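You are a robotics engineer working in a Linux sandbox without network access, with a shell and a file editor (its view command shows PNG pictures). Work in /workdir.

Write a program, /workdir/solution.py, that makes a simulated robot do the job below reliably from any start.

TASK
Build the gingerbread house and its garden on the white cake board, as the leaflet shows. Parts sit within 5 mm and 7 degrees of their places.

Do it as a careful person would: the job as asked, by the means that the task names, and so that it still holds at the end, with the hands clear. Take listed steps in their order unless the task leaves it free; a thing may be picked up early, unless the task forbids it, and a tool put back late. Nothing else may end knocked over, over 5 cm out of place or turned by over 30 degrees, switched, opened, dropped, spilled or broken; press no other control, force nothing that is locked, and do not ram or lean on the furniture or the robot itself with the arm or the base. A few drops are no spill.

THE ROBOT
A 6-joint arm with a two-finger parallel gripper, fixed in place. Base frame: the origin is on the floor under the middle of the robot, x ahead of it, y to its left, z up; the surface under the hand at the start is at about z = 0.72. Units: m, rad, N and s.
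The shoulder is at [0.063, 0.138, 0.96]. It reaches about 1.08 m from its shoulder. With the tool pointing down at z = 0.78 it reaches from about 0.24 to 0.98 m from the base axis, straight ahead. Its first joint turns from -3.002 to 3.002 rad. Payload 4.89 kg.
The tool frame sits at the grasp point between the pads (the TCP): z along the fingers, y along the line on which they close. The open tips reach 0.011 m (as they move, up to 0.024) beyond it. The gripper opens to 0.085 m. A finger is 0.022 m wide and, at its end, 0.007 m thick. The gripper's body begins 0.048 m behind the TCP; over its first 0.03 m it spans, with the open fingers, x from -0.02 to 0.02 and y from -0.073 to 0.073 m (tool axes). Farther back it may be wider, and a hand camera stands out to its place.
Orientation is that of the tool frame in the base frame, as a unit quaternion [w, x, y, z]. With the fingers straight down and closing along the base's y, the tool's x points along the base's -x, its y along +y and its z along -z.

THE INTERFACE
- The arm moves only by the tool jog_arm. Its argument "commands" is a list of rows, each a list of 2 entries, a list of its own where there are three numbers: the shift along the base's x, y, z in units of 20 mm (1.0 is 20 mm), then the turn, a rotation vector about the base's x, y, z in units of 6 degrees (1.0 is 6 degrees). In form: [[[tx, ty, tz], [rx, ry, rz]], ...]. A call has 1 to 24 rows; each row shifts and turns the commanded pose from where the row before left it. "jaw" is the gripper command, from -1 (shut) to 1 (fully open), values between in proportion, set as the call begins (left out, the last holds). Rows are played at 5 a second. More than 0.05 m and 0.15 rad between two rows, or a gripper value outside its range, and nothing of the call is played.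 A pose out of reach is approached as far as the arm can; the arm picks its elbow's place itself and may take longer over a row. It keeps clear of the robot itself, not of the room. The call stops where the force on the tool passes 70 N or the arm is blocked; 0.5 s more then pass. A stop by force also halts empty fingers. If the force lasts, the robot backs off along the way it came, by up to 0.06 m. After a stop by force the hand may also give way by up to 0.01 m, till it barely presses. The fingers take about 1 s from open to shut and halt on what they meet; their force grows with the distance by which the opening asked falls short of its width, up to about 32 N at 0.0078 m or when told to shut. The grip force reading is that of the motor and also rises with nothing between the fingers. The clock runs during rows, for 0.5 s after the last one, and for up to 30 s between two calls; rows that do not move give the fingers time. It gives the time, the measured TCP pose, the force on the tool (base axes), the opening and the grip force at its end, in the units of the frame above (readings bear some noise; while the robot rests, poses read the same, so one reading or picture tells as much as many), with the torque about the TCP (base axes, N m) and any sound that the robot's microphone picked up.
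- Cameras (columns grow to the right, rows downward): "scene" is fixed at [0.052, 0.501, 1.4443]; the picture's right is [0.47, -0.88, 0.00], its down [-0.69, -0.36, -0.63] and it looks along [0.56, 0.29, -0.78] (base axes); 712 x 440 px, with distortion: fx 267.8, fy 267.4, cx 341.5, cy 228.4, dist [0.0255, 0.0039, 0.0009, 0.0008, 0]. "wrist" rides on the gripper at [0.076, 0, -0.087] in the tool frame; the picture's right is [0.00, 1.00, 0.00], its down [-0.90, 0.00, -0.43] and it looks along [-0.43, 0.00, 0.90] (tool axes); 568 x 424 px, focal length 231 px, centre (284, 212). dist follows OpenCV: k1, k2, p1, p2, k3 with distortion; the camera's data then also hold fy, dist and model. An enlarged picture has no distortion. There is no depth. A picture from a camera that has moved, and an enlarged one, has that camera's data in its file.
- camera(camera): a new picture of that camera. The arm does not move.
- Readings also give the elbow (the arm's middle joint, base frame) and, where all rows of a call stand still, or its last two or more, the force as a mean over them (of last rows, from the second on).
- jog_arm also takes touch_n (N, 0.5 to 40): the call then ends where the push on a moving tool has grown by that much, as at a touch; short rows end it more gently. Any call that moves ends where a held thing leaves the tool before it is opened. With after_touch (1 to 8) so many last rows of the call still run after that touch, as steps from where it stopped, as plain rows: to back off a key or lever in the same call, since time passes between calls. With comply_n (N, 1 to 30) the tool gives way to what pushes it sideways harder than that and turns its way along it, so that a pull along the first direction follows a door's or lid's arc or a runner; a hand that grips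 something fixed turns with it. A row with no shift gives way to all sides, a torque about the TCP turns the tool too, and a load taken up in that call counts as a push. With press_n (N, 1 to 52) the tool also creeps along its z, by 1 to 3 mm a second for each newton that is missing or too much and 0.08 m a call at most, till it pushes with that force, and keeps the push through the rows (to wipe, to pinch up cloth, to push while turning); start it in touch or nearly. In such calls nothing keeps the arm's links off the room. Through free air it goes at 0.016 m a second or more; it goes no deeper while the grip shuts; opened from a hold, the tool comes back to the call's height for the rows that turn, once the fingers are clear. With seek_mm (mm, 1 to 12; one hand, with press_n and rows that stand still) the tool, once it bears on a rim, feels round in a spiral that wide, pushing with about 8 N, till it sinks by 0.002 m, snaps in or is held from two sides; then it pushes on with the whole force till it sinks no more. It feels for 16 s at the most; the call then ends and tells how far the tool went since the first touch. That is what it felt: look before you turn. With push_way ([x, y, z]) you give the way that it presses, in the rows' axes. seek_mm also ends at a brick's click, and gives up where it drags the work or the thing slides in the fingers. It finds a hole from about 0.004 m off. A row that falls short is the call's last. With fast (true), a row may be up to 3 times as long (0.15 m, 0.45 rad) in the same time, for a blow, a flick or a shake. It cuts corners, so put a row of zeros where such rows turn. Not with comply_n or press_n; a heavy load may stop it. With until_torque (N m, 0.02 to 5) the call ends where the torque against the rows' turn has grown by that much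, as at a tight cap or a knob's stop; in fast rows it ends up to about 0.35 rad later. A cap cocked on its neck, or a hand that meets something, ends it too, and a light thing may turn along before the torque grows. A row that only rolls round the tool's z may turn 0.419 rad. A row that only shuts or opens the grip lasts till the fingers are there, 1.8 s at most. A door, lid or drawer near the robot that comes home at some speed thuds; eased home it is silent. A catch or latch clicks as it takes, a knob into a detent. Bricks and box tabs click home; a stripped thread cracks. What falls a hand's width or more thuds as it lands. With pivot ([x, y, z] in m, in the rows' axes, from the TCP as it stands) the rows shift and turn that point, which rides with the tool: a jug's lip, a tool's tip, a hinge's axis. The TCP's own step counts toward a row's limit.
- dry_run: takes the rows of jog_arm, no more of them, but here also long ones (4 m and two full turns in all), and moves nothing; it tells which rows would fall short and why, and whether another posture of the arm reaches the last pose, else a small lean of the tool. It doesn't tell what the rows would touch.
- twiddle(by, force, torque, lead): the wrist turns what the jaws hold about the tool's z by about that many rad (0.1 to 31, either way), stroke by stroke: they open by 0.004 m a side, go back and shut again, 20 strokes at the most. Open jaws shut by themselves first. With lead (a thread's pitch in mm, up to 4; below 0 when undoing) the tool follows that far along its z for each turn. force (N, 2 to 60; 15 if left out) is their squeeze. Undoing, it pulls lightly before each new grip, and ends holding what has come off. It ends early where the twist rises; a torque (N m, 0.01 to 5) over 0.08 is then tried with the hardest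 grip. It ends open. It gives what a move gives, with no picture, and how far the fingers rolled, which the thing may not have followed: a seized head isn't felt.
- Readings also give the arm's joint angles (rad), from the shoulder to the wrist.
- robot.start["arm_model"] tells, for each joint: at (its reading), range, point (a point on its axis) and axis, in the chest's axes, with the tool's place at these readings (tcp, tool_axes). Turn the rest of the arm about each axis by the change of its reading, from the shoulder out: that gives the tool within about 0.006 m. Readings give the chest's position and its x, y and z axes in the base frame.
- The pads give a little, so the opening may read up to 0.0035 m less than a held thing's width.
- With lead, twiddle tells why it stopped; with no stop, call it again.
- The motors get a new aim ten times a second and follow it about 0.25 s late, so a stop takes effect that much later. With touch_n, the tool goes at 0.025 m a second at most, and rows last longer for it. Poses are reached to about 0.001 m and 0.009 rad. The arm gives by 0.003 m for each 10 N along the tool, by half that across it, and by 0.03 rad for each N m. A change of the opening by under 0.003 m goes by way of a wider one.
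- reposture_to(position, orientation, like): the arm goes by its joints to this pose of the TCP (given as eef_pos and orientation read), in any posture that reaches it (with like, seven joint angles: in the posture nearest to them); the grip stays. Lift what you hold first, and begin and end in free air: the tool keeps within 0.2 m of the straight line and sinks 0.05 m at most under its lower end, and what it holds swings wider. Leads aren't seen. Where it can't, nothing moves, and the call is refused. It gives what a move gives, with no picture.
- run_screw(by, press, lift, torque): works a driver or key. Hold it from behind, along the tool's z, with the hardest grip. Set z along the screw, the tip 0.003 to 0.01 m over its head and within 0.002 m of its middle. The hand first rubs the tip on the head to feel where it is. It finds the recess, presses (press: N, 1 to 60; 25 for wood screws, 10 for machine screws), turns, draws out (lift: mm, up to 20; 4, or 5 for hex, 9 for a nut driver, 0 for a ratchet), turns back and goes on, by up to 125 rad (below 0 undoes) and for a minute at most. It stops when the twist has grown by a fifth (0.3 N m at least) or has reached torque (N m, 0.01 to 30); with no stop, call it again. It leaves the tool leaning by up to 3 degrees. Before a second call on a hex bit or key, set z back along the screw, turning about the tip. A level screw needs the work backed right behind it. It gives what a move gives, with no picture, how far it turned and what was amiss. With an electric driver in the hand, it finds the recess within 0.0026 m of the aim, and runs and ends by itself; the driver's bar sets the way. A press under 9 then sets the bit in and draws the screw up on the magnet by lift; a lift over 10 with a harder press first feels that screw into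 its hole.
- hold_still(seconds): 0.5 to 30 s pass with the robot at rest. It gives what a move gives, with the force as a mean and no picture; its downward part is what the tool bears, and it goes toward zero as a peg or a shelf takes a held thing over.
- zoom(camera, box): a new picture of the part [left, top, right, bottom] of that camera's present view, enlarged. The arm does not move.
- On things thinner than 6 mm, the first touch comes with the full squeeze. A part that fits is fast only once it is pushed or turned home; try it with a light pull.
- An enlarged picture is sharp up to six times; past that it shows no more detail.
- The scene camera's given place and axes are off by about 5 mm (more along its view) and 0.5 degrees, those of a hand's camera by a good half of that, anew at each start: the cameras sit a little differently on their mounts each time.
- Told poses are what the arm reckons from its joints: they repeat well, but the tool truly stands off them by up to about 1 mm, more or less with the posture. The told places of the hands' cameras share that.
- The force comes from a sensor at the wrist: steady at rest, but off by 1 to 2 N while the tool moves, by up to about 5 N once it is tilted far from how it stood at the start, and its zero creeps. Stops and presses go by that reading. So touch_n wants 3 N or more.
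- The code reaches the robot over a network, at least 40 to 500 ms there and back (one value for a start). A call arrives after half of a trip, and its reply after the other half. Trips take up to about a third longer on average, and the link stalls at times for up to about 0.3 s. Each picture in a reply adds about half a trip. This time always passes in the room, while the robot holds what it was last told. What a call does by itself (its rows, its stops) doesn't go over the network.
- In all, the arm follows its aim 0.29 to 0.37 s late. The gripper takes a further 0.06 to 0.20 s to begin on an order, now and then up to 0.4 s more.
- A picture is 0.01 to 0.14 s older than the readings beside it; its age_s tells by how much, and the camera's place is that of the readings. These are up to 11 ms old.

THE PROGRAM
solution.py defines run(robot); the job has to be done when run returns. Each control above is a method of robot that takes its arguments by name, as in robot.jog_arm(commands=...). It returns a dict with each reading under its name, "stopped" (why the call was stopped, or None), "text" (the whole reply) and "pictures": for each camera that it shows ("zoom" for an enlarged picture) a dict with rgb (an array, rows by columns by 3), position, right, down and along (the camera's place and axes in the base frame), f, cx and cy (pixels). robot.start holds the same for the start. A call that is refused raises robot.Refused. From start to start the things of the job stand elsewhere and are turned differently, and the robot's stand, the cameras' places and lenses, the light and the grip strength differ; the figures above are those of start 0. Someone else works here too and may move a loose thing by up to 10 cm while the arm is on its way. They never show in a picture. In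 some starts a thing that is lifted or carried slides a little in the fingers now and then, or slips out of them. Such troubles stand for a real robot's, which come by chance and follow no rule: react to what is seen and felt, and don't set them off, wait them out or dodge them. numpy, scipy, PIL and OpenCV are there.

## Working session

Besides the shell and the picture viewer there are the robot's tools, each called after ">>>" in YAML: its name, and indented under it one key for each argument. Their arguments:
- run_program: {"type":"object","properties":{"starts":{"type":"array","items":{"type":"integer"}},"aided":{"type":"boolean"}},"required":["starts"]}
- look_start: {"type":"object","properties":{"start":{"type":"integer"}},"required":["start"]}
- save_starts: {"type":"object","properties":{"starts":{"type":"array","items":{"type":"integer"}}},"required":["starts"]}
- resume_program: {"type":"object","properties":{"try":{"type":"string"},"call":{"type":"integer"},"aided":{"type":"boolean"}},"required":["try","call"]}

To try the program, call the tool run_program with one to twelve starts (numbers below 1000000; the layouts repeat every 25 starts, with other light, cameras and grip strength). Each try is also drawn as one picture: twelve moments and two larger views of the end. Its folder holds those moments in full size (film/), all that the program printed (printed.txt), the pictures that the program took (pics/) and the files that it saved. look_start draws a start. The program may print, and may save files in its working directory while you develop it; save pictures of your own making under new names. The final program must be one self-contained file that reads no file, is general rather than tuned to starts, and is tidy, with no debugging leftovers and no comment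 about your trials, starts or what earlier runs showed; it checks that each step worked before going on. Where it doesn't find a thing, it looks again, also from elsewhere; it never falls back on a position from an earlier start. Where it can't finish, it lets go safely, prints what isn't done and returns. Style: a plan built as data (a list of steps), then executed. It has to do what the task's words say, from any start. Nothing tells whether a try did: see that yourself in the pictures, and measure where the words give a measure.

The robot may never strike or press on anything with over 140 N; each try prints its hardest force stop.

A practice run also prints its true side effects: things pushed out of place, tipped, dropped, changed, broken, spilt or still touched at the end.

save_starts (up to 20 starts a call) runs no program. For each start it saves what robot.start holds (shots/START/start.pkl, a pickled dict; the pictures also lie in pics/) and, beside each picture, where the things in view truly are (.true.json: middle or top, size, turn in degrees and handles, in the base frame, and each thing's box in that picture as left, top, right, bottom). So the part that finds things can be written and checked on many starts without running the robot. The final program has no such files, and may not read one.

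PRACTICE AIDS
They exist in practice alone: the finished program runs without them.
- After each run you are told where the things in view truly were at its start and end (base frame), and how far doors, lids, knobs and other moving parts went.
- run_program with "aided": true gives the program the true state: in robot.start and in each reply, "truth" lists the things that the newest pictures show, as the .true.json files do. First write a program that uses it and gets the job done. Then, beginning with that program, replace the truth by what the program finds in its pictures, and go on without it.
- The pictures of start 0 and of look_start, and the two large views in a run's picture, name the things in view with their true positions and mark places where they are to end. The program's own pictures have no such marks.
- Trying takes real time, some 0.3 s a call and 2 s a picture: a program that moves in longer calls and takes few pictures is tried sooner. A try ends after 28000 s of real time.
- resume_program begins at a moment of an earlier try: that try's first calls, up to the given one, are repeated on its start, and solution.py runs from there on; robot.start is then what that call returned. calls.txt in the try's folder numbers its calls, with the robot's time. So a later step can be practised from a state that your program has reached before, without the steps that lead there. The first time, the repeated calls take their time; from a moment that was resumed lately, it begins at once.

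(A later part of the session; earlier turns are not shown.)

```bash
cd /workdir; cat src/f_find.py
```

```text
# ---------------------------------------------------------------- searching pictures for things

class Field:
    """How strongly pictures show a colour at the points over a level patch of the table."""

    def __init__(self, views, colour, patch, half, step, hidden=None, ground=None):
        self.step, self.layers, self.slices = step, {}, {}
        self.unknown = {"pale": 0.5, "white": 0.5, "dark": 0.1}.get(colour, 0.2)
        self.size = tuple(int(2 * length / step) + 1 for length in half)
        self.corner = patch @ shift(-half[0], -half[1], 0)
        self.images = {}
        for view in views:
            scale = view.scale(view.on_plane(view.size / 2, patch[2, 3]))
            weight = 1 - (hidden[view] if hidden else view.hand).astype(np.float32)
            image = np.dstack([view.shows(colour, scale) * weight, weight]) * np.float32(scale * MM)
            self.images[view] = cv2.GaussianBlur(image, (0, 0), max(0.4 * step * scale, 0.3))
        cells = np.stack(np.meshgrid(*map(np.arange, self.size), [0]), -1)[:, :, 0]
        self.places = carry(self.corner, cells * step)
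        self.floors = np.round(ground(self.places) / step).astype(int) if ground else np.zeros(cells.shape[:2], int)

    def slice(self, height):
        if height not in self.slices:
            total = np.zeros(self.size[::-1] + (2,), np.float32)
            for view, image in self.images.items():
                local = inverse(view.pose) @ self.corner
                lens = np.array([[view.f, 0, view.centre[0] - 0.5], [0, view.f, view.centre[1] - 0.5], [0, 0, 1]])
                plane = np.c_[local[:3, :2] * self.step, local[:3, 3] + local[:3, 2] * height * self.step]
                total += cv2.warpPerspective(image, lens @ plane, self.size, flags=cv2.INTER_LINEAR | cv2.WARP_INVERSE_MAP)
            self.slices[height] = (total[..., 0] + 0.05 * self.unknown) / (total[..., 1] + 0.05)
        return self.slices[height]

    def layer(self, height):
        """The values so many steps above the ground."""
        if height not in self.layers:
            self.layers[height] = sum(self.slice(height + floor) * (self.floors == floor)
                                      for floor in np.unique(self.floors)).astype(np.float32)
        return self.layers[height]

    def scan(self, inside, outside, yaws, count=1, allowed=True, apart=0.012):
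        """The best level poses for a pattern of points that should show the colour and points that should not."""
        points = np.vstack([inside, outside])
        weights = np.r_[np.full(len(inside), 1 / len(inside)), np.full(len(outside), -1 / len(outside))]
        pad = int(np.linalg.norm(points[:, :2], axis=1).max() / self.step) + 2
        heights = np.round(points[:, 2] / self.step).astype(int)
        layers = {k: np.pad(self.layer(k), pad, constant_values=self.unknown) for k in set(heights)}
        wide, deep = self.size
        best, best_yaw = np.full((deep, wide), -1, np.float32), np.zeros((deep, wide), np.float32)
        for yaw in yaws:
            cells = np.round(carry(turn(0, 0, yaw), points)[:, :2] / self.step).astype(int) + pad
            total = np.zeros((deep, wide), np.float32)
            for (i, j), k, weight in zip(cells, heights, weights):
                cv2.scaleAdd(layers[k][j:j + deep, i:i + wide], weight, total, total)
            best_yaw[total > best] = yaw
            best = np.maximum(best, total)
        best = np.where(allowed, best, -1).astype(np.float32)
        rows, columns = np.nonzero(best == cv2.dilate(best, np.ones((2 * int(apart / self.step) + 1,) * 2, np.uint8)))
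        peaks = [(rows[k], columns[k]) for k in np.argsort(-best[rows, columns])[:count]]
        return [(best[j, i], self.corner @ shift(*self.step * np.array([i, j, self.floors[j, i]])) @ turn(0, 0, best_yaw[j, i]))
                for j, i in peaks]


def along(outline, gap, z=0.0):
    """Points all round an outline (mm), in metres."""
    sides = zip(outline, np.roll(outline, -1, 0))
    points = np.vstack([np.linspace(a, b, int(np.linalg.norm(b - a) / gap) + 1, endpoint=False) for a, b in sides])
    return np.c_[points, np.full(len(points), z)] * MM


def patch_at(point, z):
    return shift(point[0], point[1], z)


def find_board(views, near, span, yaws, hidden=None):
    """The cake board by the pattern of its slots, within span of a point of its top; or None."""
    field = Field(views, "dark", patch_at(near, near[2]), (span + 0.17, span + 0.17), 3 * MM, hidden)
    slots = np.vstack([along(inset(slot, 3.3), 12) for slot in SLOTS])
    plain = np.vstack([along(inset(slot, -6), 16) for slot in SLOTS] + [along(inset(BOARD_EDGE, 8), 30)])
    plain = plain[cKDTree(slots).query(plain)[0] > 8 * MM]
    allowed = np.linalg.norm(field.places - near, axis=2) < span
    fits = [fit_board(pose, views, slack_of(5, (1, 1, 3)), (3, 3, 1.5, 0.7), hidden)
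            for score, pose in field.scan(scattered(slots, 50), scattered(plain, 70), yaws, 3, allowed) if score > 0.15]
    return max((found for found in fits if found.good(0.55, 40)), key=lambda found: found.count, default=None)


def white_of(board, views):
    spots = carry(board, along(inset(BOARD_EDGE, 9), 10))
    tints = [tint_of(view.read(cv2.blur(view.rgb, (5, 5)), view.project(spots)[None])[0][
                         view.at(view.hand, view.project(spots)) == 0]) for view in views]
    return np.median(np.vstack(tints), axis=0)


def calibrate(lens, sightings):
    """Sets the camera's seat so that all views agree on the board; returns its pose. sightings: view -> board's pose."""
    marks = [m for view, pose in sightings.items() for m in board_marks(view, pose, 2.5, view.hand)]
    first, units = next(iter(sightings.values())), slack_of(3, 0.3)

    def misfits(steps):
        lens.seat = nudged(np.eye(4), steps[:6] * units)
        board = nudged(first, steps[6:] * units)
        return np.concatenate([0.15 * m.weights * m.errors(board) for m in marks] + [0.3 * steps[:6], steps[9:11]])

    steps = least_squares(misfits, np.zeros(12)).x
    steps = least_squares(misfits, steps, loss="soft_l1", f_scale=0.1).x
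    misfits(steps)
    return nudged(first, steps[6:] * units)


def find_tray(shape, scene, views, hidden):
    """A parts board by its outline and by the dark grooves between its rails; or None."""
    patch = patch_at(scene.board[:3, 3], scene.top + TRAY_THICK)
    grooves = down_the_middle(GROOVES[shape], 12) + RAIL_HIGH / 2 * UP
    ridges = np.vstack([grooves + (0, side, 0) for side in (-8 * MM, 8 * MM)]) + RAIL_HIGH / 2 * UP
    yaws = [quarter * np.pi / 2 + lean * DEG for quarter in range(4) for lean in (-2, 0, 2)]
    best, most = None, 0.03
    for colour in ("mat",) if shape is MAT else ("white", "pale"):
        field = Field(views, colour, patch, (0.7, 0.7), 6 * MM, hidden)
        free = (np.linalg.norm(field.places - patch[:3, 3], axis=2) < 0.5) & (scene.ground(field.places) == 0)
        for _, pose in field.scan(*(along(inset(TRAY_EDGE, by), 20) for by in (7, -8)), np.arange(0, np.pi, 3 * DEG), 4, free, 0.05):
            dark = Field(views, "dark", pose, (0.23, 0.23), 2 * MM, hidden)
            away = np.linalg.norm(dark.places - pose[:3, 3], axis=2)
            for score, pose in [peak for span in (0.012, 0.09) for peak in dark.scan(grooves, ridges, yaws, 1, away < span)]:
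                found = fit_shape(shape, pose, views, slack_of((10, 10, 0.3), (0.1, 0.1, 3)), (14, 8, 4, 2), hidden)
                if found.good(0.35, 60) and score * found.share > most:
                    best, most = Thing(shape, found.pose), score * found.share
    return best


def landmarks(first, second):
    """The points in space at which two views show the same mark."""
    sift, found = cv2.SIFT_create(contrastThreshold=0.02), []
    for view in (first, second):
        grey = np.clip(view.rgb.mean(2) * 110 / np.median(view.rgb[view.hand == 0]), 0, 255).astype(np.uint8)
        found.append(sift.detectAndCompute(grey, 1 - view.hand))
    pairs = cv2.BFMatcher(crossCheck=True).match(found[0][1], found[1][1])
    pixels = np.array([(found[0][0][pair.queryIdx].pt, found[1][0][pair.trainIdx].pt) for pair in pairs]) + 0.25
    a, b = first.rays(pixels[:, 0]), second.rays(pixels[:, 1])
    between, normal = second.pose[:3, 3] - first.pose[:3, 3], np.cross(a, b)
    depth = (np.cross(between, b) * normal).sum(1) / (normal ** 2).sum(1)
    return (first.pose[:3, 3] + depth[:, None] * a)[(abs(unit(normal) @ between) < 3 * MM) & (depth > 0)]


def find_leaflet(scene, views):
    """The leaflet by its print: the only marks that lie in a leaning plane behind the cake board."""
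    patch = patch_at(scene.board[:3, 3], scene.top) @ turn(0, 0, heading(scene.board[:3, 3] - AXIS) - np.pi / 2)
    points = carry(inverse(patch), np.vstack([landmarks(*pair) for pair in combinations(views, 2)]))
    points = points[(abs(points - (0, 0.35, 0.15)) < (0.5, 0.3, 0.13)).all(1)]
    best, on_it = None, points[:0]
    for yaw in np.arange(-45, 45) * DEG:
        plane = turn(0, 0, yaw) @ turn(-LEAFLET_LEAN, 0, 0)
        depths = points @ plane[:3, 1]
        for near in abs(depths[:, None] - depths[::4]).T < 5 * MM:
            if near.sum() > len(on_it):
                best, on_it = plane, points[near]
    if len(on_it) < 25:
        return None
    local = carry(inverse(best), on_it)
    depth = local[:, 1].mean() + 2 * MM
    across = np.sort(local[:, 0])
    counts = np.searchsorted(across, across + 0.41) - np.arange(len(across))
    middle = (across[counts.argmax()] + across[counts.argmax() + counts.max() - 1]) / 2
    return Thing(LEAFLET, patch @ best @ shift(middle, depth, depth * np.tan(LEAFLET_LEAN)))


def find_wall(scene, views, hidden):
    """Where the table top ends beyond the pink board, as a pose whose x points into the wall."""
    mat = scene.furniture[MAT].pose
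    outward = heading(mat[:3, 3] - scene.board[:3, 3])
    yaw = min((heading(mat[:3, 0]) + k * np.pi / 2 for k in range(4)), key=lambda angle: abs(wrapped(angle - outward)))
    patch = patch_at(mat[:3, 3], scene.top) @ turn(0, 0, yaw)
    field = Field(views, "pale", patch @ shift(0.4, 0, 0), (0.3, 0.3), 4 * MM, hidden)
    beyond = np.array([(x, y, 0) for x in (0.005, 0.012, 0.02) for y in np.linspace(-0.16, 0.16, 17)])
    ahead = carry(inverse(patch), field.places)
    score, pose = field.scan(beyond, beyond * (-1, 1, 1), np.arange(-6, 7) * DEG, 1, (ahead[..., 0] > 0.15) & (abs(ahead[..., 1]) < 0.005))[0]
    return pose if score > 0.04 else None


@lru_cache(maxsize=None)
def pattern(shape, rest):
    """The colour that a resting shape shows from above, points on that part of it, and points in the air round it."""
    pose = resting(shape, RESTS[shape][rest][0])
    solid = int(shape is CHIMNEY and rest == 0)
    cloud = carry(pose, shape.clouds[solid])
    body = cloud.mean(0) + 0.85 * (cloud - cloud.mean(0))
    planes = ConvexHull(carry(pose, shape.solids[solid].points)).equations
    box = np.stack(np.meshgrid(*[np.arange(a - 0.016, b + 0.017, 3 * MM) for a, b in zip(body.min(0), body.max(0))]), -1)
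    box = box.reshape(-1, 3)
    outside = (box @ planes[:, :3].T + planes[:, 3]).max(1)
    abreast = (box[:, 2] > max(cloud[:, 2].min(), 0)) & (box[:, 2] < body[:, 2].max() + (1 if solid else 8) * MM)
    count = 20 if shape.radius < 0.015 or shape is LOLLIPOP else 40
    return shape.solids[solid].colour, scattered(body, count), scattered(box[abreast & (abs(outside - 6 * MM) < 2 * MM)], count)


def with_stick(pose, views, hidden):
    """A lollipop's pose with its ball fitted, and turned to where the pictures show its stick."""
    def marker(view, trial, reach):
        return outline_marks(view, LOLLIPOP.solids[:1], trial, reach, hidden[view])

    about = frame(origin=carry(pose, LOLLIPOP.body))
    ball = carry(fit(pose, views, marker, slack_of(5, 0.01), np.array([5, 2.5, 1]) * MM, about).pose, LOLLIPOP.body)
    ways = np.array([np.cos(rise) * level(bearing) + np.sin(rise) * UP for rise in np.arange(-32, 21, 4) * DEG
                     for bearing in np.arange(0, 360, 3) * DEG])
    points = ball + ways[:, None] * np.linspace(16, 58, 15)[:, None] * MM
    total, seen = 0, 0
    for view in views:
        width, pixels = view.scale(ball) * MM, view.project(points)
        logs = np.log(cv2.GaussianBlur(view.rgb, (0, 0), max(width, 0.5)) + 5)
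        aside = unit(pixels[:, -1:] - pixels[:, :1])[..., ::-1] * [-1, 1] * 5.5 * width
        ridge = np.minimum(*[(view.read(logs, pixels) - view.read(logs, pixels + k * aside))[..., 1:].mean(-1) for k in (-1, 1)])
        shown = (view.at(hidden[view], pixels) == 0) & (np.linalg.norm(pixels - view.project(ball), axis=-1) > 14 * width)
        total, seen = total + (np.clip(ridge, -0.1, 0.3) * shown).sum(1), seen + shown.sum(1)
    return frame(origin=ball) @ swing(UP, -ways[(total / (seen + 10)).argmax()]) @ shift(*-LOLLIPOP.body)


def floor_under(scene, thing):
    """The height below which a standing part is hidden by the rails or the slot that it stands in."""
    ground = scene.ground(thing.middle)
    if ground > TRAY_THICK:
        return scene.top + ground + (MM if thing.upright else -0.01)
    return scene.top + ground + RAIL_HIGH + 3 * MM if thing.standing else -np.inf


def fill_of(shape, pose, views, hidden, floor):
    """How much of a shape's body shows in its colour at a pose, from 0 to 1."""
    body = carry(pose, shape.body + 0.8 * (shape.flesh - shape.body))
    fills = [np.zeros(0)]
    for view in views:
        pixels = view.project(body[body[:, 2] > floor])
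        pixels = pixels[view.at(view.silhouette(shape.solids[1:], pose, hidden[view] & COVERED), pixels) == 0]
        if len(pixels):
            colours = view.read(cv2.blur(view.rgb, (3, 3)), pixels[None])[0]
            fills.append(softly(view.lens.kinship(colours, shape.colour) + 0.05, 0.04))
    fills = np.concatenate(fills)
    return min(fills.sum() / (len(fills) + 2) / (0.7 if shape.flat or shape is ROOF else 0.85), 1)


def refit(scene, thing, views, slack, reaches, hidden=None, guesses=()):
    """The best fit of a thing's outline to pictures, begun at its pose and at the guesses.

    The slack of an upright thing goes by its own axes.
    """
    shape, floor, favour = thing.shape, floor_under(scene, thing), 0.1 * (thing.standing or thing.state == "placed")
    hidden = hidden or {view: scene.hidden(view, thing) for view in views}
    about = frame(thing.pose[:3, :3] if thing.upright else None, thing.middle)
    starts = [(thing.pose, reaches[-2:])] * bool(len(guesses)) + [(pose, reaches) for pose in (thing.pose, *guesses)]
    fits = [fit_shape(shape, pose, views, slack, each, hidden, floor, about) for pose, each in starts]
    for found in fits:
        found.fill = fill_of(shape, found.pose, views, hidden, floor)
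    bonuses = [favour * (pose is thing.pose) for pose, _ in starts]
    return max(zip(fits, bonuses), key=lambda pair: pair[0].merit + 0.01 * pair[0].fill + pair[1])[0]


def end_for_end(thing):
    """The pose in which a chimney or a gumdrop would fill the same room the other way round."""
    if thing.shape is CHIMNEY or thing.shape in GUMDROPS.values():
        return [pivoted(thing.pose, thing.shape.middle, turn(0, np.pi, 0))]
    return []


def other_poses(thing):
    """Poses that a thing may have come to, and to which a fit from its own would not find the way."""
    pose, half = thing.pose, thing.shape.half_base
    if thing.standing and thing.state == "placed":
        return ([pivoted(pose, (end * half, 0, 0), turn(0, end * rise * MM / (2 * half), 0))
                 for end in (-1, 1) for rise in (7, 14)] + [moved(pose, rise * MM * UP) for rise in (7, 14, 26)])
    if thing.standing:
        return [pose @ turn(lean * DEG, 0, 0) for lean in (-9, 9)]
    return end_for_end(thing)


SLIDES = np.stack(np.meshgrid(np.arange(-3, 3.1, 0.3) * MM, np.arange(-6, 19, 0.3) * MM, np.arange(-12, 12.1, 0.3) * DEG), -1)
SLIDES = SLIDES.reshape(-1, 3).astype(np.float32)       # along the pads, out of the fingers, and round between them


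def corners_in_sight(outline, eye):
    """Which corners of a biscuit's outline (x, z) an eye in its plane can see."""
    contour, shares = (outline / MM).astype(np.float32), np.linspace(0.02, 0.7, 60)[:, None]
    return np.array([all(cv2.pointPolygonTest(contour, tuple(point / MM), False) < 0
                         for point in corner + shares * (eye - corner)) for corner in outline])


def edge_steps(view, colour, pixels, scale, covered):
    """For every half row of a strip through those pixels: how surely the colour begins there, how surely it ends,
    how surely there is a crease, and how much of another colour the strip has had up to there."""
    rows, pixels = np.arange(0, view.size[1], 0.5), pixels[pixels[:, 1].argsort()]
    columns = np.interp(rows, pixels[:, 1], pixels[:, 0]) + np.linspace(-1, 1, 9)[:, None] * MM * scale
    strip = np.stack(np.broadcast_arrays(columns, rows), -1)
    profile = view.read(view.rgb, strip).mean(0)
    smooth = gaussian_filter1d(profile, 1.6, axis=0)
    slope, light = np.linalg.norm(gaussian_filter1d(profile, 1.6, axis=0, order=1), axis=1), smooth.mean(1)
    steps = slope / (maximum_filter1d(slope, 7) + 1e-9) * np.clip((slope - 0.5) / (light + 25) / 0.012, 0, 1)
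    leeway, border = 2 * int(MM * scale) + 1, abs(rows - rows.mean()) > rows.mean() - 4
    unseen = maximum_filter1d(view.at(covered, strip[4]), 3 * leeway) > 0
    usual = np.percentile(light[(rows > pixels[0, 1]) & (rows < pixels[-1, 1]) | border], 65)
    kin = np.maximum(softly(view.lens.kinship(smooth, colour) + 0.02, 0.04), np.clip(2 - 4 * light / usual, 0, 1))
    begins, ends = (steps * (0.3 + 0.7 * np.roll(kin, -inward)) * (1 - 0.6 * np.roll(kin, inward)) for inward in (5, -5))
    foreign = (kin < 0.4) & (light > 1.15 * usual) & ~unseen
    return [np.select([border, unseen], [0.25, 0.6], maximum_filter1d(each, width))
            for each, width in ((begins, 1), (ends, leeway), (steps, leeway))] + [np.cumsum(foreign)]


def slide_of(thing, view, about, hidden, bumped):
    """How a biscuit has slid and turned between the pads, by where its corners show along its edge."""
    outline = thing.shape.solids[0].points.reshape(4, -1, 3)[1] * (1, 0, 1)
    seen = corners_in_sight(outline[:, ::2], carry(inverse(thing.pose), view.pose[:3, 3])[::2])
    pixels = view.project(carry(thing.pose, outline[seen]))
    begins, ends, crease, foreign = edge_steps(view, thing.shape.colour, pixels, view.scale(thing.middle), hidden & ~view.hand)
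    x, y, z = carry(inverse(about) @ thing.pose, outline).T.astype(np.float32)[..., None]
    cos, sin = np.cos(SLIDES[:, 2]), np.sin(SLIDES[:, 2])
    x, z = x * cos + z * sin + SLIDES[:, 0], z * cos - x * sin + SLIDES[:, 1]
    down, depth = (a * x + b * y + c * z + d for a, b, c, d in (inverse(view.pose) @ about)[1:3].astype(np.float32))
    rows = np.clip(2 * (view.centre[1] + view.f * down / depth) + 0.5, 4, len(ends) - 5).astype(int)
    top, bottom, between = rows.min(0), rows.max(0), rows[seen][pixels[:, 1].argsort()[1:-1]]
    score = begins[top] + ends[bottom] + 0.7 * crease[between].sum(0) / max(len(between), 1) ** 0.7
    score -= 0.3 * np.log1p(foreign[bottom - 4] - foreign[top + 4])
    score -= 0.1 * np.log1p((SLIDES / (0.8 * MM, 2 * MM, (2 if bumped else 0.5) * DEG)) ** 2).sum(1)
    still = (abs(SLIDES) < (1.6 * MM, 0.4 * MM, 0.4 * DEG)).all(1)
    along, out, angle = SLIDES[score.argmax()] * (score.max() > score[still].max() + (0.3 if bumped else 0.55))
    return shift(along, 0, out) @ turn(0, angle, 0)


def fit_held(scene, thing, pinch, view, doubt):
    """A fit of the thing in the fingers; the doubt is "fresh" after the grasp, "bumped" after a touch, or "slight"."""
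    shape, hidden, play = thing.shape, {view: scene.hidden(view, thing)}, pinch.play
    about = frame(view.tool[:3, :3], carry(thing.pose, pinch.spots.mean(0)))

    def fitted(shifts, turns, reaches, change=np.eye(4)):
        start = about @ change @ inverse(about) @ thing.pose
        return fit_shape(shape, start, [view], slack_of(shifts, turns), reaches, hidden, about=about)

    if shape.flat:
        slide = slide_of(thing, view, about, hidden[view], doubt == "bumped")
        if doubt == "fresh":
            return fitted((2, 1, 0.4), (0.15, 0.15, 1), (2, 1, 0.4), slide)
        return fitted((0.7, 0.4, 0.3), (0.1, 0.1, 0.4), (2, 1, 0.4), slide)
    if doubt == "slight":
        found = fitted((0.7, 0.4, 0.3), (play / 2, 1, play / 2), (2, 1, 0.4))
        if found.good(0.7, 8):
            return found
    if shape is LOLLIPOP:
        aside = unit(np.cross([0, 1, 0], about[:3, :3].T @ thing.pose[:3, 2]))
        fits = [fitted((1, 0.6, 1), play, (5, 3, 1.5, 0.5), turn(0, pitch * DEG, 0) @ turn(*aside * yaw * DEG))
                for pitch in (0, -10, 10, -22, 22, -36, 36) for yaw in (0, -12, 12)]
        return max(fits, key=lambda found: 2 * found.count - found.sought + 3 * (found is fits[0]))
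    return fitted((2, 0.6, 2), (play, 4, play), (8, 6, 4, 2, 1, 0.4))


def candidates(scene, shape, views, patch, half, step, count):
    """Things of a shape that the pictures may show over a patch, each with its merit."""
    hidden = {view: scene.hidden(view) for view in views}
    fields = {colour: Field(views, colour, patch, half, step, hidden, scene.ground)
              for colour in {pattern(shape, rest)[0] for rest in range(len(RESTS[shape]))}}
    for rest, (tipped, period) in enumerate(RESTS[shape]):
        colour, inside, outside = pattern(shape, rest)
        field, apart = fields[colour], max(0.012, 0.4 * shape.radius)
        yaws = np.arange(0, period, (7.5 if shape.radius > 0.03 else 15) * DEG) if period and shape is not LOLLIPOP else [0]
        peaks = field.scan(inside, outside, yaws, count, apart=apart)
        for tray in (tray for tray in GROOVES if tray in scene.furniture and shape.flat and rest == 0):
            local = inverse(patch) @ scene.furniture[tray].pose
            grooves = cKDTree(carry(patch @ local, down_the_middle(GROOVES[tray], 3))[:, :2])
            peaks += field.scan(inside, outside, [heading(local[:3, 0])], count, grooves.query(field.places[..., :2])[0] < 5 * MM, apart)
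        for score, place in peaks:
            thing = Thing(shape, place @ resting(shape, tipped))
            near = [view for view in views if view.holds(thing.middle)]
            if score > 0.1 and near:
                if shape is LOLLIPOP:
                    thing.pose = with_stick(thing.pose, near, hidden)
                slack = slack_of((5, 5, 3), (1, 1, 12) if thing.standing else (3, 3, 12))
                found = refit(scene, thing, near, slack, (5, 4, 2, 1, 0.6), hidden, end_for_end(thing) * bool(rest))
                yield found.merit, Thing(shape, found.pose)


def search(scene, views, patch, half, step, least):
    """Adds to the scene those of its missing parts that the pictures surely show over a patch.

    Returns the points at which they may show others, the likeliest first.
    """
    finds = []
    for sure in (0.75, least):
        finds = sorted((find for shape in KIT if scene.missing(shape)
                        for find in candidates(scene, shape, views, patch, half, step, 2 * scene.missing(shape) + 2)),
                       key=lambda find: -find[0] - 2 * find[1].shape.radius)
        for merit, thing in finds:
            if merit > sure and scene.admits(thing):
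                scene.parts.append(thing)
    return [thing.middle for merit, thing in finds if merit > 0.3 and scene.admits(thing)]
```

```bash
cd /workdir; cat src/c_vision.py; cat dev/spy.py dev/garden.py dev/mk.sh
```

```text
# ---------------------------------------------------------------- pictures

# Where each material lies in the plane of log(red / green), log(blue / green), with the cake board at 0, 0.
TINTS = {
    "brown": [(0.27, -0.21), (0.62, -0.21), (1.15, -0.6), (1.0, -1.1), (0.66, -0.93)],
    "green": [(-0.1, -0.22), (-0.5, -0.1), (-1.4, -0.6), (-0.8, -1.4), (0.0, -0.8)],
    "red": [(0.72, 0.04), (2.6, 0.35), (2.6, -0.9), (1.2, -0.5), (0.72, -0.22)],
    "pink": [(0.56, 0.07), (1.6, 0.22), (1.6, 0.9), (0.5, 0.33)],
    "purple": [(0.05, 0.3), (0.38, 0.28), (1.3, 1.0), (0.5, 1.7)],
    "orange": [(0.43, -0.62), (0.64, -0.56), (1.3, -1.1), (1.3, -2.6), (0.55, -2.6)],
    "yellow": [(0.0, -0.7), (0.3, -0.75), (0.44, -0.95), (0.54, -2.6), (0.0, -2.6)],
    "mat": [(0.12, 0.14), (0.12, -0.05), (0.35, -0.19), (0.55, -0.15), (0.52, 0.2)],
}
TINT_STEP, TINT_CELLS = 0.01, 600
COVERED, ALIKE = 1, 2       # bits of a mask: something is in front; something of the same colour is behind


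def tint_table(polygon):
    """How far inside the polygon each tint lies; below 0 outside."""
    inside = np.zeros((TINT_CELLS, TINT_CELLS), np.uint8)
    cv2.fillPoly(inside, [np.round(np.array(polygon) / TINT_STEP + TINT_CELLS / 2).astype(np.int32)], 1)
    depth = cv2.distanceTransform(inside, cv2.DIST_L2, 3) - cv2.distanceTransform(1 - inside, cv2.DIST_L2, 3)
    return depth * TINT_STEP


TINT_TABLES = {name: tint_table(polygon) for name, polygon in TINTS.items()}


def tint_of(rgb):
    logs = np.log(np.maximum(rgb, 0) + 3)
    return logs[..., [0, 2]] - logs[..., 1:2]


def softly(values, width):
    return 0.5 + 0.5 * np.tanh(values / width)


class Lens:
    """What has been learnt about the hand camera: its told mount on the tool, its true seat on that, its white."""

    def __init__(self):
        self.mount, self.seat, self.sightings = CAMERA, np.eye(4), 0
        self.white = np.array([-0.1, 0.1])

    def note_mount(self, mount):
        self.sightings += 1
        self.mount = nudged(self.mount, offset(self.mount, mount) / self.sightings)

    def kinship(self, rgb, colour):
        """How far inside a material's range of tints each colour lies."""
        cells = np.clip((tint_of(rgb) - self.white) / TINT_STEP + TINT_CELLS / 2 + 0.5, 0, TINT_CELLS - 1).astype(int)
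        return TINT_TABLES[colour][cells[..., 1], cells[..., 0]]


class View:
    """One picture of the hand camera."""

    def __init__(self, picture, lens, opening):
        self.lens, self.f, self.centre = lens, picture["f"], np.array([picture["cx"], picture["cy"]])
        axes = np.column_stack([picture[name] for name in ("right", "down", "along")])
        self.told = frame(Rotation.from_matrix(axes).as_matrix(), picture["position"])
        self.rgb = picture["rgb"].astype(np.float32)
        self.size = np.array(self.rgb.shape[1::-1])
        self.hand = self.hand_mask(opening)

    @property
    def pose(self):
        return self.told @ self.lens.seat

    @property
    def tool(self):
        return self.told @ inverse(self.lens.mount)

    def pixels(self, seen):
        return self.centre + self.f * seen[..., :2] / np.maximum(seen[..., 2:], 5 * MM)

    def project(self, points):
        return self.pixels(carry(inverse(self.pose), points))

    def scale(self, point):
        """Pixels to the metre at that point."""
        return self.f / max(carry(inverse(self.pose), point)[2], 0.02)

    def rays(self, pixels):
        return np.concatenate([(pixels - self.centre) / self.f, np.ones(np.shape(pixels)[:-1] + (1,))], -1) @ self.pose[:3, :3].T

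    def on_plane(self, pixels, z):
        rays, eye = self.rays(pixels), self.pose[:3, 3]
        return eye + rays * (z - eye[2]) / np.minimum(rays[..., 2:], -0.02)

    def blank(self):
        return np.zeros(self.rgb.shape[:2], np.uint8)

    def hand_mask(self, opening):
        mask = self.blank()
        balls = gripper_balls(opening)
        seen = carry(inverse(self.lens.mount @ self.lens.seat), balls[:, :3])
        angles = np.arange(8) * np.pi / 4
        for middle, radius in zip(seen, balls[:, 3] * 1.15 + 0.7 * MM):
            if middle[2] > radius + 10 * MM:
                side = unit(np.cross(middle, [0, 1, 0]))
                ring = np.outer(np.cos(angles), side) + np.outer(np.sin(angles), unit(np.cross(middle, side)))
                cv2.fillConvexPoly(mask, np.clip(self.pixels(middle + radius * ring), -4000, 4000).astype(np.int32), 1)
        return mask

    def read(self, image, pixels, outside=0):
        """The image's values at a grid of pixel places."""
        places = (pixels - 0.5).astype(np.float32)
        return cv2.remap(image, places[..., 0], places[..., 1], cv2.INTER_LINEAR, borderValue=outside)

    def at(self, mask, pixels, outside=1):
        inside = ((pixels >= 0) & (pixels < self.size)).all(-1)
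        cells = np.clip(pixels, 0, self.size - 1).astype(int)
        return np.where(inside, mask[cells[..., 1], cells[..., 0]], outside)

    def holds(self, point):
        return carry(inverse(self.pose), point)[2] > 0.03 and self.at(self.blank(), self.project(point)) == 0

    def shows(self, colour, scale):
        """How surely each pixel has that colour, bridging lines of icing. Pale, white and dark are matters of degree."""
        smooth = cv2.GaussianBlur(self.rgb, (0, 0), max(0.7, 0.4 * MM * scale))
        if colour == "pale":
            return np.clip(1 + (tint_of(smooth)[..., 1] - self.lens.white[1]) / 0.8, 0, 1).astype(np.float32)
        if colour == "white":
            light = np.log(smooth[..., 1] + smooth[..., 2] + 10)
            return 0.5 + 0.6 * (light - np.median(light[self.hand == 0]))
        bridge = np.ones((2 * int((7 if colour == "dark" else 2.5) * MM * scale) + 3,) * 2, np.uint8)
        if colour == "dark":
            light = np.log(smooth.mean(2) + 5)
            return np.clip(cv2.morphologyEx(light, cv2.MORPH_BLACKHAT, bridge) / 0.5, 0, 1)
        likeness = softly(self.lens.kinship(smooth, colour), 0.055).astype(np.float32)
        if colour == "brown":
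            likeness *= np.clip((tint_of(smooth)[..., 0] - self.lens.white[0]) / 0.55, 0, 1.1) ** 1.5
        return cv2.morphologyEx(likeness, cv2.MORPH_CLOSE, bridge) if colour in ("brown", "green") else likeness

    def silhouette(self, solids, pose, mask=None):
        mask = self.blank() if mask is None else mask
        local = inverse(self.pose) @ pose
        for solid in solids:
            seen = carry(local, solid.points)
            if seen[:, 2].min() > 10 * MM:
                solid.paint(mask, self.pixels(seen), inverse(local)[:3, 3])
        return mask


# ---------------------------------------------------------------- fitting shapes to pictures

@dataclass
class Marks:
    """Points of a shape's outline, and where a picture has that outline."""
    view: View
    points: np.ndarray
    normals: np.ndarray
    found: np.ndarray
    weights: np.ndarray

    def errors(self, pose):
        return ((self.view.project(carry(pose, self.points)) - self.found) * self.normals).sum(1)


def spread(view, pose, starts, ends, gap=5.0):
    """Points along edges, a few pixels apart, with their pixels and the edges' normals in the picture."""
    run = view.project(carry(pose, ends)) - view.project(carry(pose, starts))
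    length = np.minimum(np.linalg.norm(run, axis=1), 2000)
    counts = np.where(length > 0.7, np.maximum(length // gap, 1), 0).astype(int)
    edge = np.repeat(np.arange(len(counts)), counts)
    share = (np.arange(len(edge)) - (np.cumsum(counts) - counts)[edge] + 0.5) / counts[edge]
    points = starts[edge] + share[:, None] * (ends - starts)[edge]
    return points, view.project(carry(pose, points)), unit(run[edge][:, ::-1] * [-1, 1])


def find_edges(view, points, pixels, normals, reach, judge):
    """Along each normal, the sharpest step that judge(inside, outside) takes for the one sought."""
    if not len(points):
        return Marks(view, points, normals, pixels, np.zeros(0))
    side = 5
    steps = 0.5 * np.arange(-int(2 * reach) - 2 * side, int(2 * reach) + 2 * side + 1)
    places = pixels[:, None] + normals[:, None] * steps[None, :, None]
    across = normals[:, None, ::-1] * [-1, 1]
    profile = sum(view.read(view.rgb, places + k * across) for k in (-1.0, 0.0, 1.0)) / 3
    smooth = gaussian_filter1d(profile, 1.6, axis=1)
    trust = judge(smooth[:, :-2 * side], smooth[:, 2 * side:])
    slope = np.linalg.norm(gaussian_filter1d(profile, 1.6, axis=1, order=1), axis=2)[:, side:-side]
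    steps = steps[side:-side]
    peaks = (slope >= np.roll(slope, 1, 1)) & (slope > np.roll(slope, -1, 1)) & (abs(steps) <= reach)
    contrast = slope / (smooth[:, side:-side].mean(2) + 10)
    score = peaks * trust * np.sqrt(contrast) * (1 - 0.5 * (steps / (reach + side)) ** 2)
    row, best = np.arange(len(points)), np.clip(score.argmax(1), 1, len(steps) - 2)
    before, top, after = slope[row, best - 1], slope[row, best], slope[row, best + 1]
    place = steps[best] + 0.25 * np.clip((before - after) / np.minimum(before - 2 * top + after, -1e-6), -1, 1)
    weights = (score[row, best] > 0) * trust[row, best] * np.clip(contrast[row, best] / 0.015, 0, 1)
    return Marks(view, points, normals, pixels + normals * place[:, None], weights * (weights > 0.15))


def colour_judge(lens, colour):
    """A measure of whether an edge has that colour inside and another outside."""
    def judge(inside, outside):
        if colour == "white":
            greyer = np.linalg.norm(tint_of(outside) - lens.white, axis=-1) - np.linalg.norm(tint_of(inside) - lens.white, axis=-1)
            return np.maximum(np.clip(greyer / 0.12, 0, 1), darker_inside(outside, inside))
        within, without = lens.kinship(inside, colour), lens.kinship(outside, colour)
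        apart = (np.minimum(within, 0.07) - without) / 0.1
        if colour == "brown":
            apart = np.maximum(apart, (tint_of(inside) - tint_of(outside))[..., 0] / 0.15 - 0.3)
        return np.clip(apart, 0, 1) * softly(within + 0.08, 0.04)
    return judge


def darker_inside(inside, outside):
    return np.clip((np.log((outside.mean(-1) + 5) / (inside.mean(-1) + 5)) - 0.03) / 0.1, 0, 1)


def any_step(inside, outside):
    tinted = np.clip(np.linalg.norm(tint_of(inside) - tint_of(outside), axis=-1) / 0.15 - 0.2, 0, 1)
    return np.maximum(tinted, np.maximum(darker_inside(inside, outside), darker_inside(outside, inside)))


def nearer(trimming, body, eye):
    """Whether an eye is on the trimming's side of the body."""
    return (eye - trimming.points.mean(0))[2] * (trimming.points.mean(0) - body.points.mean(0))[2] > 0


def unhidden(view, hidden, pixels, normals):
    margin = ((pixels > 4) & (pixels < view.size - 4)).all(1)
    return margin & ~np.any([view.at(hidden, pixels + k * normals) for k in (-3, 0, 3)], 0)


def outline_marks(view, solids, pose, reach, hidden, floor=-np.inf):
    """Marks on the outlines of solids (a body and its trimmings), but for what is hidden or lower than floor."""
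    eye, marks = carry(inverse(pose), view.pose[:3, 3]), []
    whole, trimmings = view.silhouette(solids, pose), view.silhouette(solids[1:], pose)
    for solid in (solid for solid in solids if solid.colour):
        points, pixels, normals = spread(view, pose, *solid.rim(eye))
        keep, judge = carry(pose, points)[:, 2] > floor, colour_judge(view.lens, solid.colour)
        free = view.at(whole, pixels + 2 * normals) == 0
        if solid is solids[0]:
            keep &= unhidden(view, hidden, pixels, normals) & free & (view.at(trimmings, pixels - 2 * normals) == 0)
        else:
            keep &= unhidden(view, hidden & COVERED, pixels, normals) & (free | nearer(solid, solids[0], eye))
            judge = any_step if solid.colour == "white" else judge
        marks.append(find_edges(view, points[keep], pixels[keep], normals[keep], reach, judge))
    return marks


def rim_marks(view, pose, reach, hidden, rims, judge):
    rims = [np.c_[rim, np.zeros(len(rim))] * MM for rim in rims]
    points, pixels, normals = spread(view, pose, np.vstack(rims), np.vstack([np.roll(rim, -1, 0) for rim in rims]))
    keep = unhidden(view, hidden, pixels, normals)
    return find_edges(view, points[keep], pixels[keep], normals[keep], reach, judge)


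def board_marks(view, pose, reach, hidden, edge=False):
    """Marks on the rims of the cake board's slots, holes and wells; if asked, lighter ones on its edge too."""
    marks = [rim_marks(view, pose, reach, hidden, SLOTS + HOLES + WELLS, darker_inside)]
    if edge:
        marks.append(rim_marks(view, pose, reach, hidden, [BOARD_EDGE], lambda *sides: 0.4 * darker_inside(*sides[::-1])))
    return marks


@dataclass
class Fit:
    pose: np.ndarray
    sought: int         # outline points that should show
    count: int          # those found in place
    fill: float = 0.0   # how much of the body shows in the right colour

    @property
    def share(self):
        return self.count / max(self.sought, 1)

    @property
    def merit(self):
        return self.share * self.fill * self.count / (self.count + 4)

    def good(self, share=0.5, count=15):
        return self.share >= share and self.count >= count


def fit(pose, views, marker, slack, reaches, about):
    """Moves a pose till the marks of marker(view, pose, reach in pixels) lie on its outline.

    slack says how far it is likely to be off, in shifts and turns in the axes of about; reaches (m) narrow the search.
    """
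    start, step, weight = pose, np.zeros(6), 1 / np.asarray(slack, float) ** 2
    axes, marks = about[:3, :3], []
    scales = {view: view.scale(about[:3, 3]) for view in views}
    for reach in reaches:
        marks = [m for view in views for m in marker(view, pose, float(np.clip(reach * scales[view], 2, 45)))]
        for _ in range(4):
            normal, pull = np.diag(weight), -weight * step
            for m in marks:
                camera, world = m.view.pose, carry(pose, m.points)
                seen = carry(inverse(camera), world)
                slope = np.c_[m.normals, -(m.normals * seen[:, :2]).sum(1) / seen[:, 2]] * m.view.f / seen[:, 2:]
                slope = slope @ camera[:3, :3].T
                rows = np.c_[slope @ axes, np.cross(world - carry(about, step[:3]), slope) @ axes]
                errors, width = m.errors(pose), max(0.7, reach * scales[m.view] / 3)
                trust = m.weights / (1 + (errors / width) ** 2) ** 2 / (4 + width ** 2)
                normal = normal + rows.T @ (rows * trust[:, None])
                pull = pull - rows.T @ (errors * trust)
            step = step + np.linalg.solve(normal, pull)
            pose = nudged(about, step) @ inverse(about) @ start
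    close = [(m.weights > 0) & (abs(m.errors(pose)) < max(1.2, 0.45 * MM * scales[m.view])) for m in marks]
    close = np.concatenate(close + [np.zeros(0, bool)])
    return Fit(pose, len(close), int(close.sum()))


def slack_of(shifts, turns):
    """Six slacks from millimetres and degrees."""
    return np.r_[np.broadcast_to(shifts, 3) * MM, np.broadcast_to(turns, 3) * DEG]


def fit_shape(shape, pose, views, slack, reaches, hidden=None, floor=-np.inf, about=None):
    def marker(view, trial, reach):
        return outline_marks(view, shape.solids, trial, reach, hidden[view] if hidden else view.hand, floor)
    about = frame(origin=carry(pose, shape.middle)) if about is None else about
    return fit(pose, views, marker, slack, np.array(reaches) * MM, about)


def fit_board(pose, views, slack, reaches, hidden=None, edge=False):
    def marker(view, trial, reach):
        return board_marks(view, trial, reach, hidden[view] if hidden else view.hand, edge)
    return fit(pose, views, marker, slack, np.array(reaches) * MM, pose)


# ================================================================ SPY (development only)
import pickle, time, traceback, warnings
warnings.filterwarnings('ignore',message='Gimbal')
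T0=time.time()
class Abort(Exception): pass
LOG=open('log.txt','w'); EVENTS=[]; STATE=dict(pic=0,calls=0,b=None)
def log(*a):
    print(*a,file=LOG); LOG.flush()
def r3(v,k=1e3,n=1): return (np.asarray(v)*k).round(n).tolist()
def shw(T): return r3(T[:3,3]), np.degrees(Rotation.from_matrix(T[:3,:3]).as_euler('xyz')).round(1).tolist()
def dif(a,b,at=(0,0,0)):
    return r3(carry(b,at)-carry(a,at),1e3,2), np.degrees(step_between(a,b)[3:]).round(1).tolist()
def wrap(owner,name):
    def deco(f):
        old=getattr(owner,name) if isinstance(owner,type) else owner[name]
        def new(*a,**k): return f(old,*a,**k)
        if isinstance(owner,type): setattr(owner,name,new)
        else: owner[name]=new
        return new
    return deco
def snapshot(b):
    sc=b.scene; ld=getattr(b,'load',None)
    return dict(things=[(t.shape.name,t.pose.copy(),t.state) for t in list(sc.furniture.values())+sc.parts],wall=sc.wall,top=sc.top,
                seat=b.arm.lens.seat,mount=b.arm.lens.mount,white=b.arm.lens.white,calls=STATE['calls'],pic=STATE['pic'],aim=b.arm.aim,
                load=ld and (ld.shape.name,PINCHES[ld.shape].index(ld.pinch),ld.pose,ld.source))
def event(kind,**k):
    EVENTS.append(dict(kind=kind,**snapshot(STATE['b']),**k))
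def dump(): pickle.dump(EVENTS,open('events.pkl','wb'))
@wrap(Surveyor,'__init__')
def _(old,self,robot):
    STATE['b']=self; old(self,robot)
@wrap(Arm,'note')
def _(old,self,reply):
    old(self,reply)
    if reply is not self.robot.start: STATE['calls']+=1
    if STATE['calls']>1300 or time.time()-T0>3600: raise Abort('cap')
    for l in reply['text'].split('\n'):
        if 'heard' in l: log('      !!',l)
@wrap(Arm,'follow')
def _(old,self,poses,**o):
    r=old(self,poses,**o)
    if r and 'as much as was asked' not in r or r and o.get('touch_n')==5 or ('jaw' in o and o['jaw'] not in (1,-1) and self.squeeze>1): log('      c%d t%.0f follow'%(STATE['calls'],self.reply['clock']),len(poses),{k:(round((v+1)*42.5,1) if k=='jaw' else v) for k,v in o.items()},'z %.1f'%(self.pose[2,3]*1e3),'F',self.force.round(1).tolist(),'open %.1f sq %.1f'%(self.opening*1e3,self.squeeze),(r or '')[:90])
    return r
@wrap(Arm,'picture')
def _(old,self,*a,**k):
    v=old(self,*a,**k); STATE['pic']+=1; STATE['calls']+=1; v.index=STATE['pic']; v.call=STATE['calls']; v.opening=self.opening
    return v
def vinfo(views): return [(v.call,v.opening) for v in views]
@wrap(Surveyor,'survey')
def _(old,self):
    t=time.process_time()
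    try: old(self)
    finally:
        sc=self.scene; log('SURVEY done c%d t%.0f cpu %.0f'%(STATE['calls'],self.arm.reply['clock'],time.process_time()-t),'seat',r3(offset(np.eye(4),self.arm.lens.seat)),'white',self.arm.lens.white.round(2),'missing',[s.name for s in KIT if sc.missing(s)],'wall',sc.wall is not None and shw(sc.wall))
        for t in list(sc.furniture.values())+sc.parts: log('    ',t.shape.name,r3(t.middle),shw(t.pose)[1])
        event('survey'); dump()
@wrap(Surveyor,'search_round')
def _(old,self,point,radius):
    n=len(self.scene.parts); r=old(self,point,radius)
    log('   search_round c%d'%STATE['calls'],r3(point,1e3,0),round(radius,2),'found',[(p.shape.name,r3(p.middle,1e3,0)) for p in self.scene.parts[n:]],'leads',len(r)); return r
@wrap(Surveyor,'sight')
def _(old,self,thing,*a,**k):
    STATE['sighted']=old(self,thing,*a,**k); return STATE['sighted']
@wrap(globals(),'refit')
def _(old,scene,thing,views,slack,reaches,hidden=None,guesses=()):
    f=old(scene,thing,views,slack,reaches,hidden,guesses); m=f.merit
    if hidden is None or thing.state=='placed':
        log('   refit c%d'%views[0].call,thing.shape.name,'merit %.2f fill %.2f n %d/%d'%(m,f.fill,f.count,f.sought),'moved',*dif(thing.pose,f.pose,thing.shape.body))
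        event('refit',name=thing.shape.name,views=vinfo(views),prior=thing.pose,fitted=f.pose,slack=slack,reaches=reaches)
    return f
@wrap(Planner,'next_transfer')
def _(old,self,start,goal,stops=2):
    t=time.process_time(); tr=old(self,start,goal,stops); thing=Thing(self.shape,start)
    if stops==2:
        if tr:
            a,b=thing.pose@tr.hold,tr.goal@tr.hold
            log('   plan cpu %.1f'%(time.process_time()-t),'from',r3(thing.middle,1e3,0),'up %.2f'%thing.pose[2,2],'lean %.0f>%.0f cost %.2f'%(angle_between(a[:3,2],-UP)/DEG,angle_between(b[:3,2],-UP)/DEG,tr.cost),'hold',*shw(tr.hold),'PARK' if np.linalg.norm(tr.goal[:3,3]-goal[:3,3])>MM else '')
        else: log('   plan NONE cpu %.1f'%(time.process_time()-t)); event('noplan',name=thing.shape.name,prior=thing.pose,goal=goal)
    return tr
@wrap(globals(),'fit_held')
def _(old,*a,**k):
    f=old(*a,**k); STATE['fit']=f; return f
@wrap(globals(),'fit_board')
def _(old,*a,**k):
    f=old(*a,**k); STATE['fitb']=f; return f
@wrap(Handler,'steer')
def _(old,self,pose,ways,point=(0,0,0)):
    c=STATE['calls']; r=old(self,pose,ways,point)
    log('   steer c%d n %d'%(STATE['calls'],STATE['calls']-c),'miss',r3(np.vstack([self.ways,UP])@(carry(self.held.pose,point)-carry(pose,point)),1e3,2),'yaw %.2f'%(step_between(pose,self.held.pose)[5]/DEG),'F',self.arm.force.round(1).tolist(),'' if r else 'TOUCHED'); return r
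@wrap(Handler,'lower')
def _(old,self,pose,*a,**k):
    r=old(self,pose,*a,**k); g=STATE.get('goal')
    if g is not None and not (a and a[0]>3*MM): log('   lower c%d'%STATE['calls'],'TOUCH' if r else 'free','at',r3(np.vstack([self.ways,UP])@(self.held.pose[:3,3]-g[:3,3])),'F',self.arm.force.round(1).tolist(),'sq %.1f'%self.arm.squeeze)
    return r
@wrap(Handler,'tuck_in')
def _(old,self,goal,lift):
    STATE['goal']=goal; r=old(self,goal,lift); log('   TUCK',bool(r),'h %.1f'%(self.height_over(goal)*1e3),'F',self.arm.force.round(1).tolist()); STATE['goal']=None; return r
@wrap(Handler,'feel_in')
def _(old,self,goal,*a):
    STATE['goal']=goal; r=old(self,goal,*a); log('   FEEL',bool(r),'h %.1f'%(self.height_over(goal)*1e3)); STATE['goal']=None; return r
@wrap(Handler,'put_back')
def _(old,self):
    log('   PUTBACK c%d'%STATE['calls']); return old(self)
@wrap(Handler,'sight_load')
def _(old,self,*a,**k):
    ld=self.load; before=ld.pose; v=old(self,*a,**k); f=STATE['fit']; T=self.arm.pose
    log('   load c%d share %.2f n %d'%(v.call,f.share,f.count),'grip pt',r3(carry(ld.pose,ld.pinch.spots.mean(0))-carry(before,ld.pinch.spots.mean(0)),1e3,2),'turn(tool)',np.degrees(step_between(before,ld.pose)[3:]).round(1).tolist(),'foot(world)',dif(T@before,T@ld.pose)[0])
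    event('load',name=ld.shape.name,views=vinfo([v]),prior=T@before,fitted=T@ld.pose)
    return v
@wrap(Builder,'track_board')
def _(old,self,view,*a,**k):
    before=self.scene.board; r=old(self,view,*a,**k); f=STATE['fitb']
    log('   board c%d share %.2f n %d'%(view.call,f.share,f.count),*dif(before,self.scene.board),r)
    event('board',views=vinfo([view]),prior=before,fitted=self.scene.board)
    return r
@wrap(Handler,'release')
def _(old,self,*a,**k):
    st=STATE.get('step'); now=self.arm.pose@self.load.pose
    return old(self,*a,**k)
@wrap(Builder,'check')
def _(old,self,step,thing,*a,**k):
    r=old(self,step,thing,*a,**k); f=STATE['sighted'][0]; d,an=error_of(thing.shape,f.pose,self.goal_of(step))
    log('   CHECK',step.name,r,'%.1f mm %.1f deg'%(d*1e3,an/DEG),'merit %.2f'%f.merit,*shw(inverse(self.scene.board)@f.pose)); return r
@wrap(Builder,'attempt')
def _(old,self,step,*a,**k):
    STATE['step']=step
    log('STEP',step.name,'c%d t%.0f real %.0f'%(STATE['calls'],self.arm.reply['clock'],time.time()-T0)); event('attempt',step=step.name); dump()
    try: return old(self,step,*a,**k)
    except (Trouble,self.arm.robot.Refused) as e:
        log('   TROUBLE',type(e).__name__,e); raise
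@wrap(Builder,'build')
def _(old,self,step):
    why=old(self,step)
    if why:
        log('FAILED',step.name,why); STATE['fails']=STATE.get('fails',0)+1
        if STATE['fails']>2: raise Abort(step.name+': '+why)
    return why
@wrap(Surveyor,'hunt')
def _(old,self,leads,shapes):
    if STATE.get('step'): self.sweeps_left=min(self.sweeps_left,STATE.get('sweeps',0))
    return old(self,leads,shapes)
@wrap(globals(),'run')
def _(old,robot):
    t=time.time()
    try: old(robot)
    except Abort as e: log('ABORT',e); print('ABORT',e)
    except Exception:
        log(traceback.format_exc()); print(traceback.format_exc()[-400:])
    finally:
        log('END c%d t%.0f real %.0f'%(STATE['calls'],STATE['b'].arm.reply['clock'],time.time()-t)); event('end'); dump()

PLAN[:] = [s for s in PLAN if s.shape not in (GABLE, WALL, ROOF, CHIMNEY)]
#!/bin/bash
# mk.sh exp.py : solution.py = src + experiment
cd /workdir; cat src/*.py "$@" > solution.py; python3 -c "import ast;ast.parse(open('/workdir/solution.py').read())"
```

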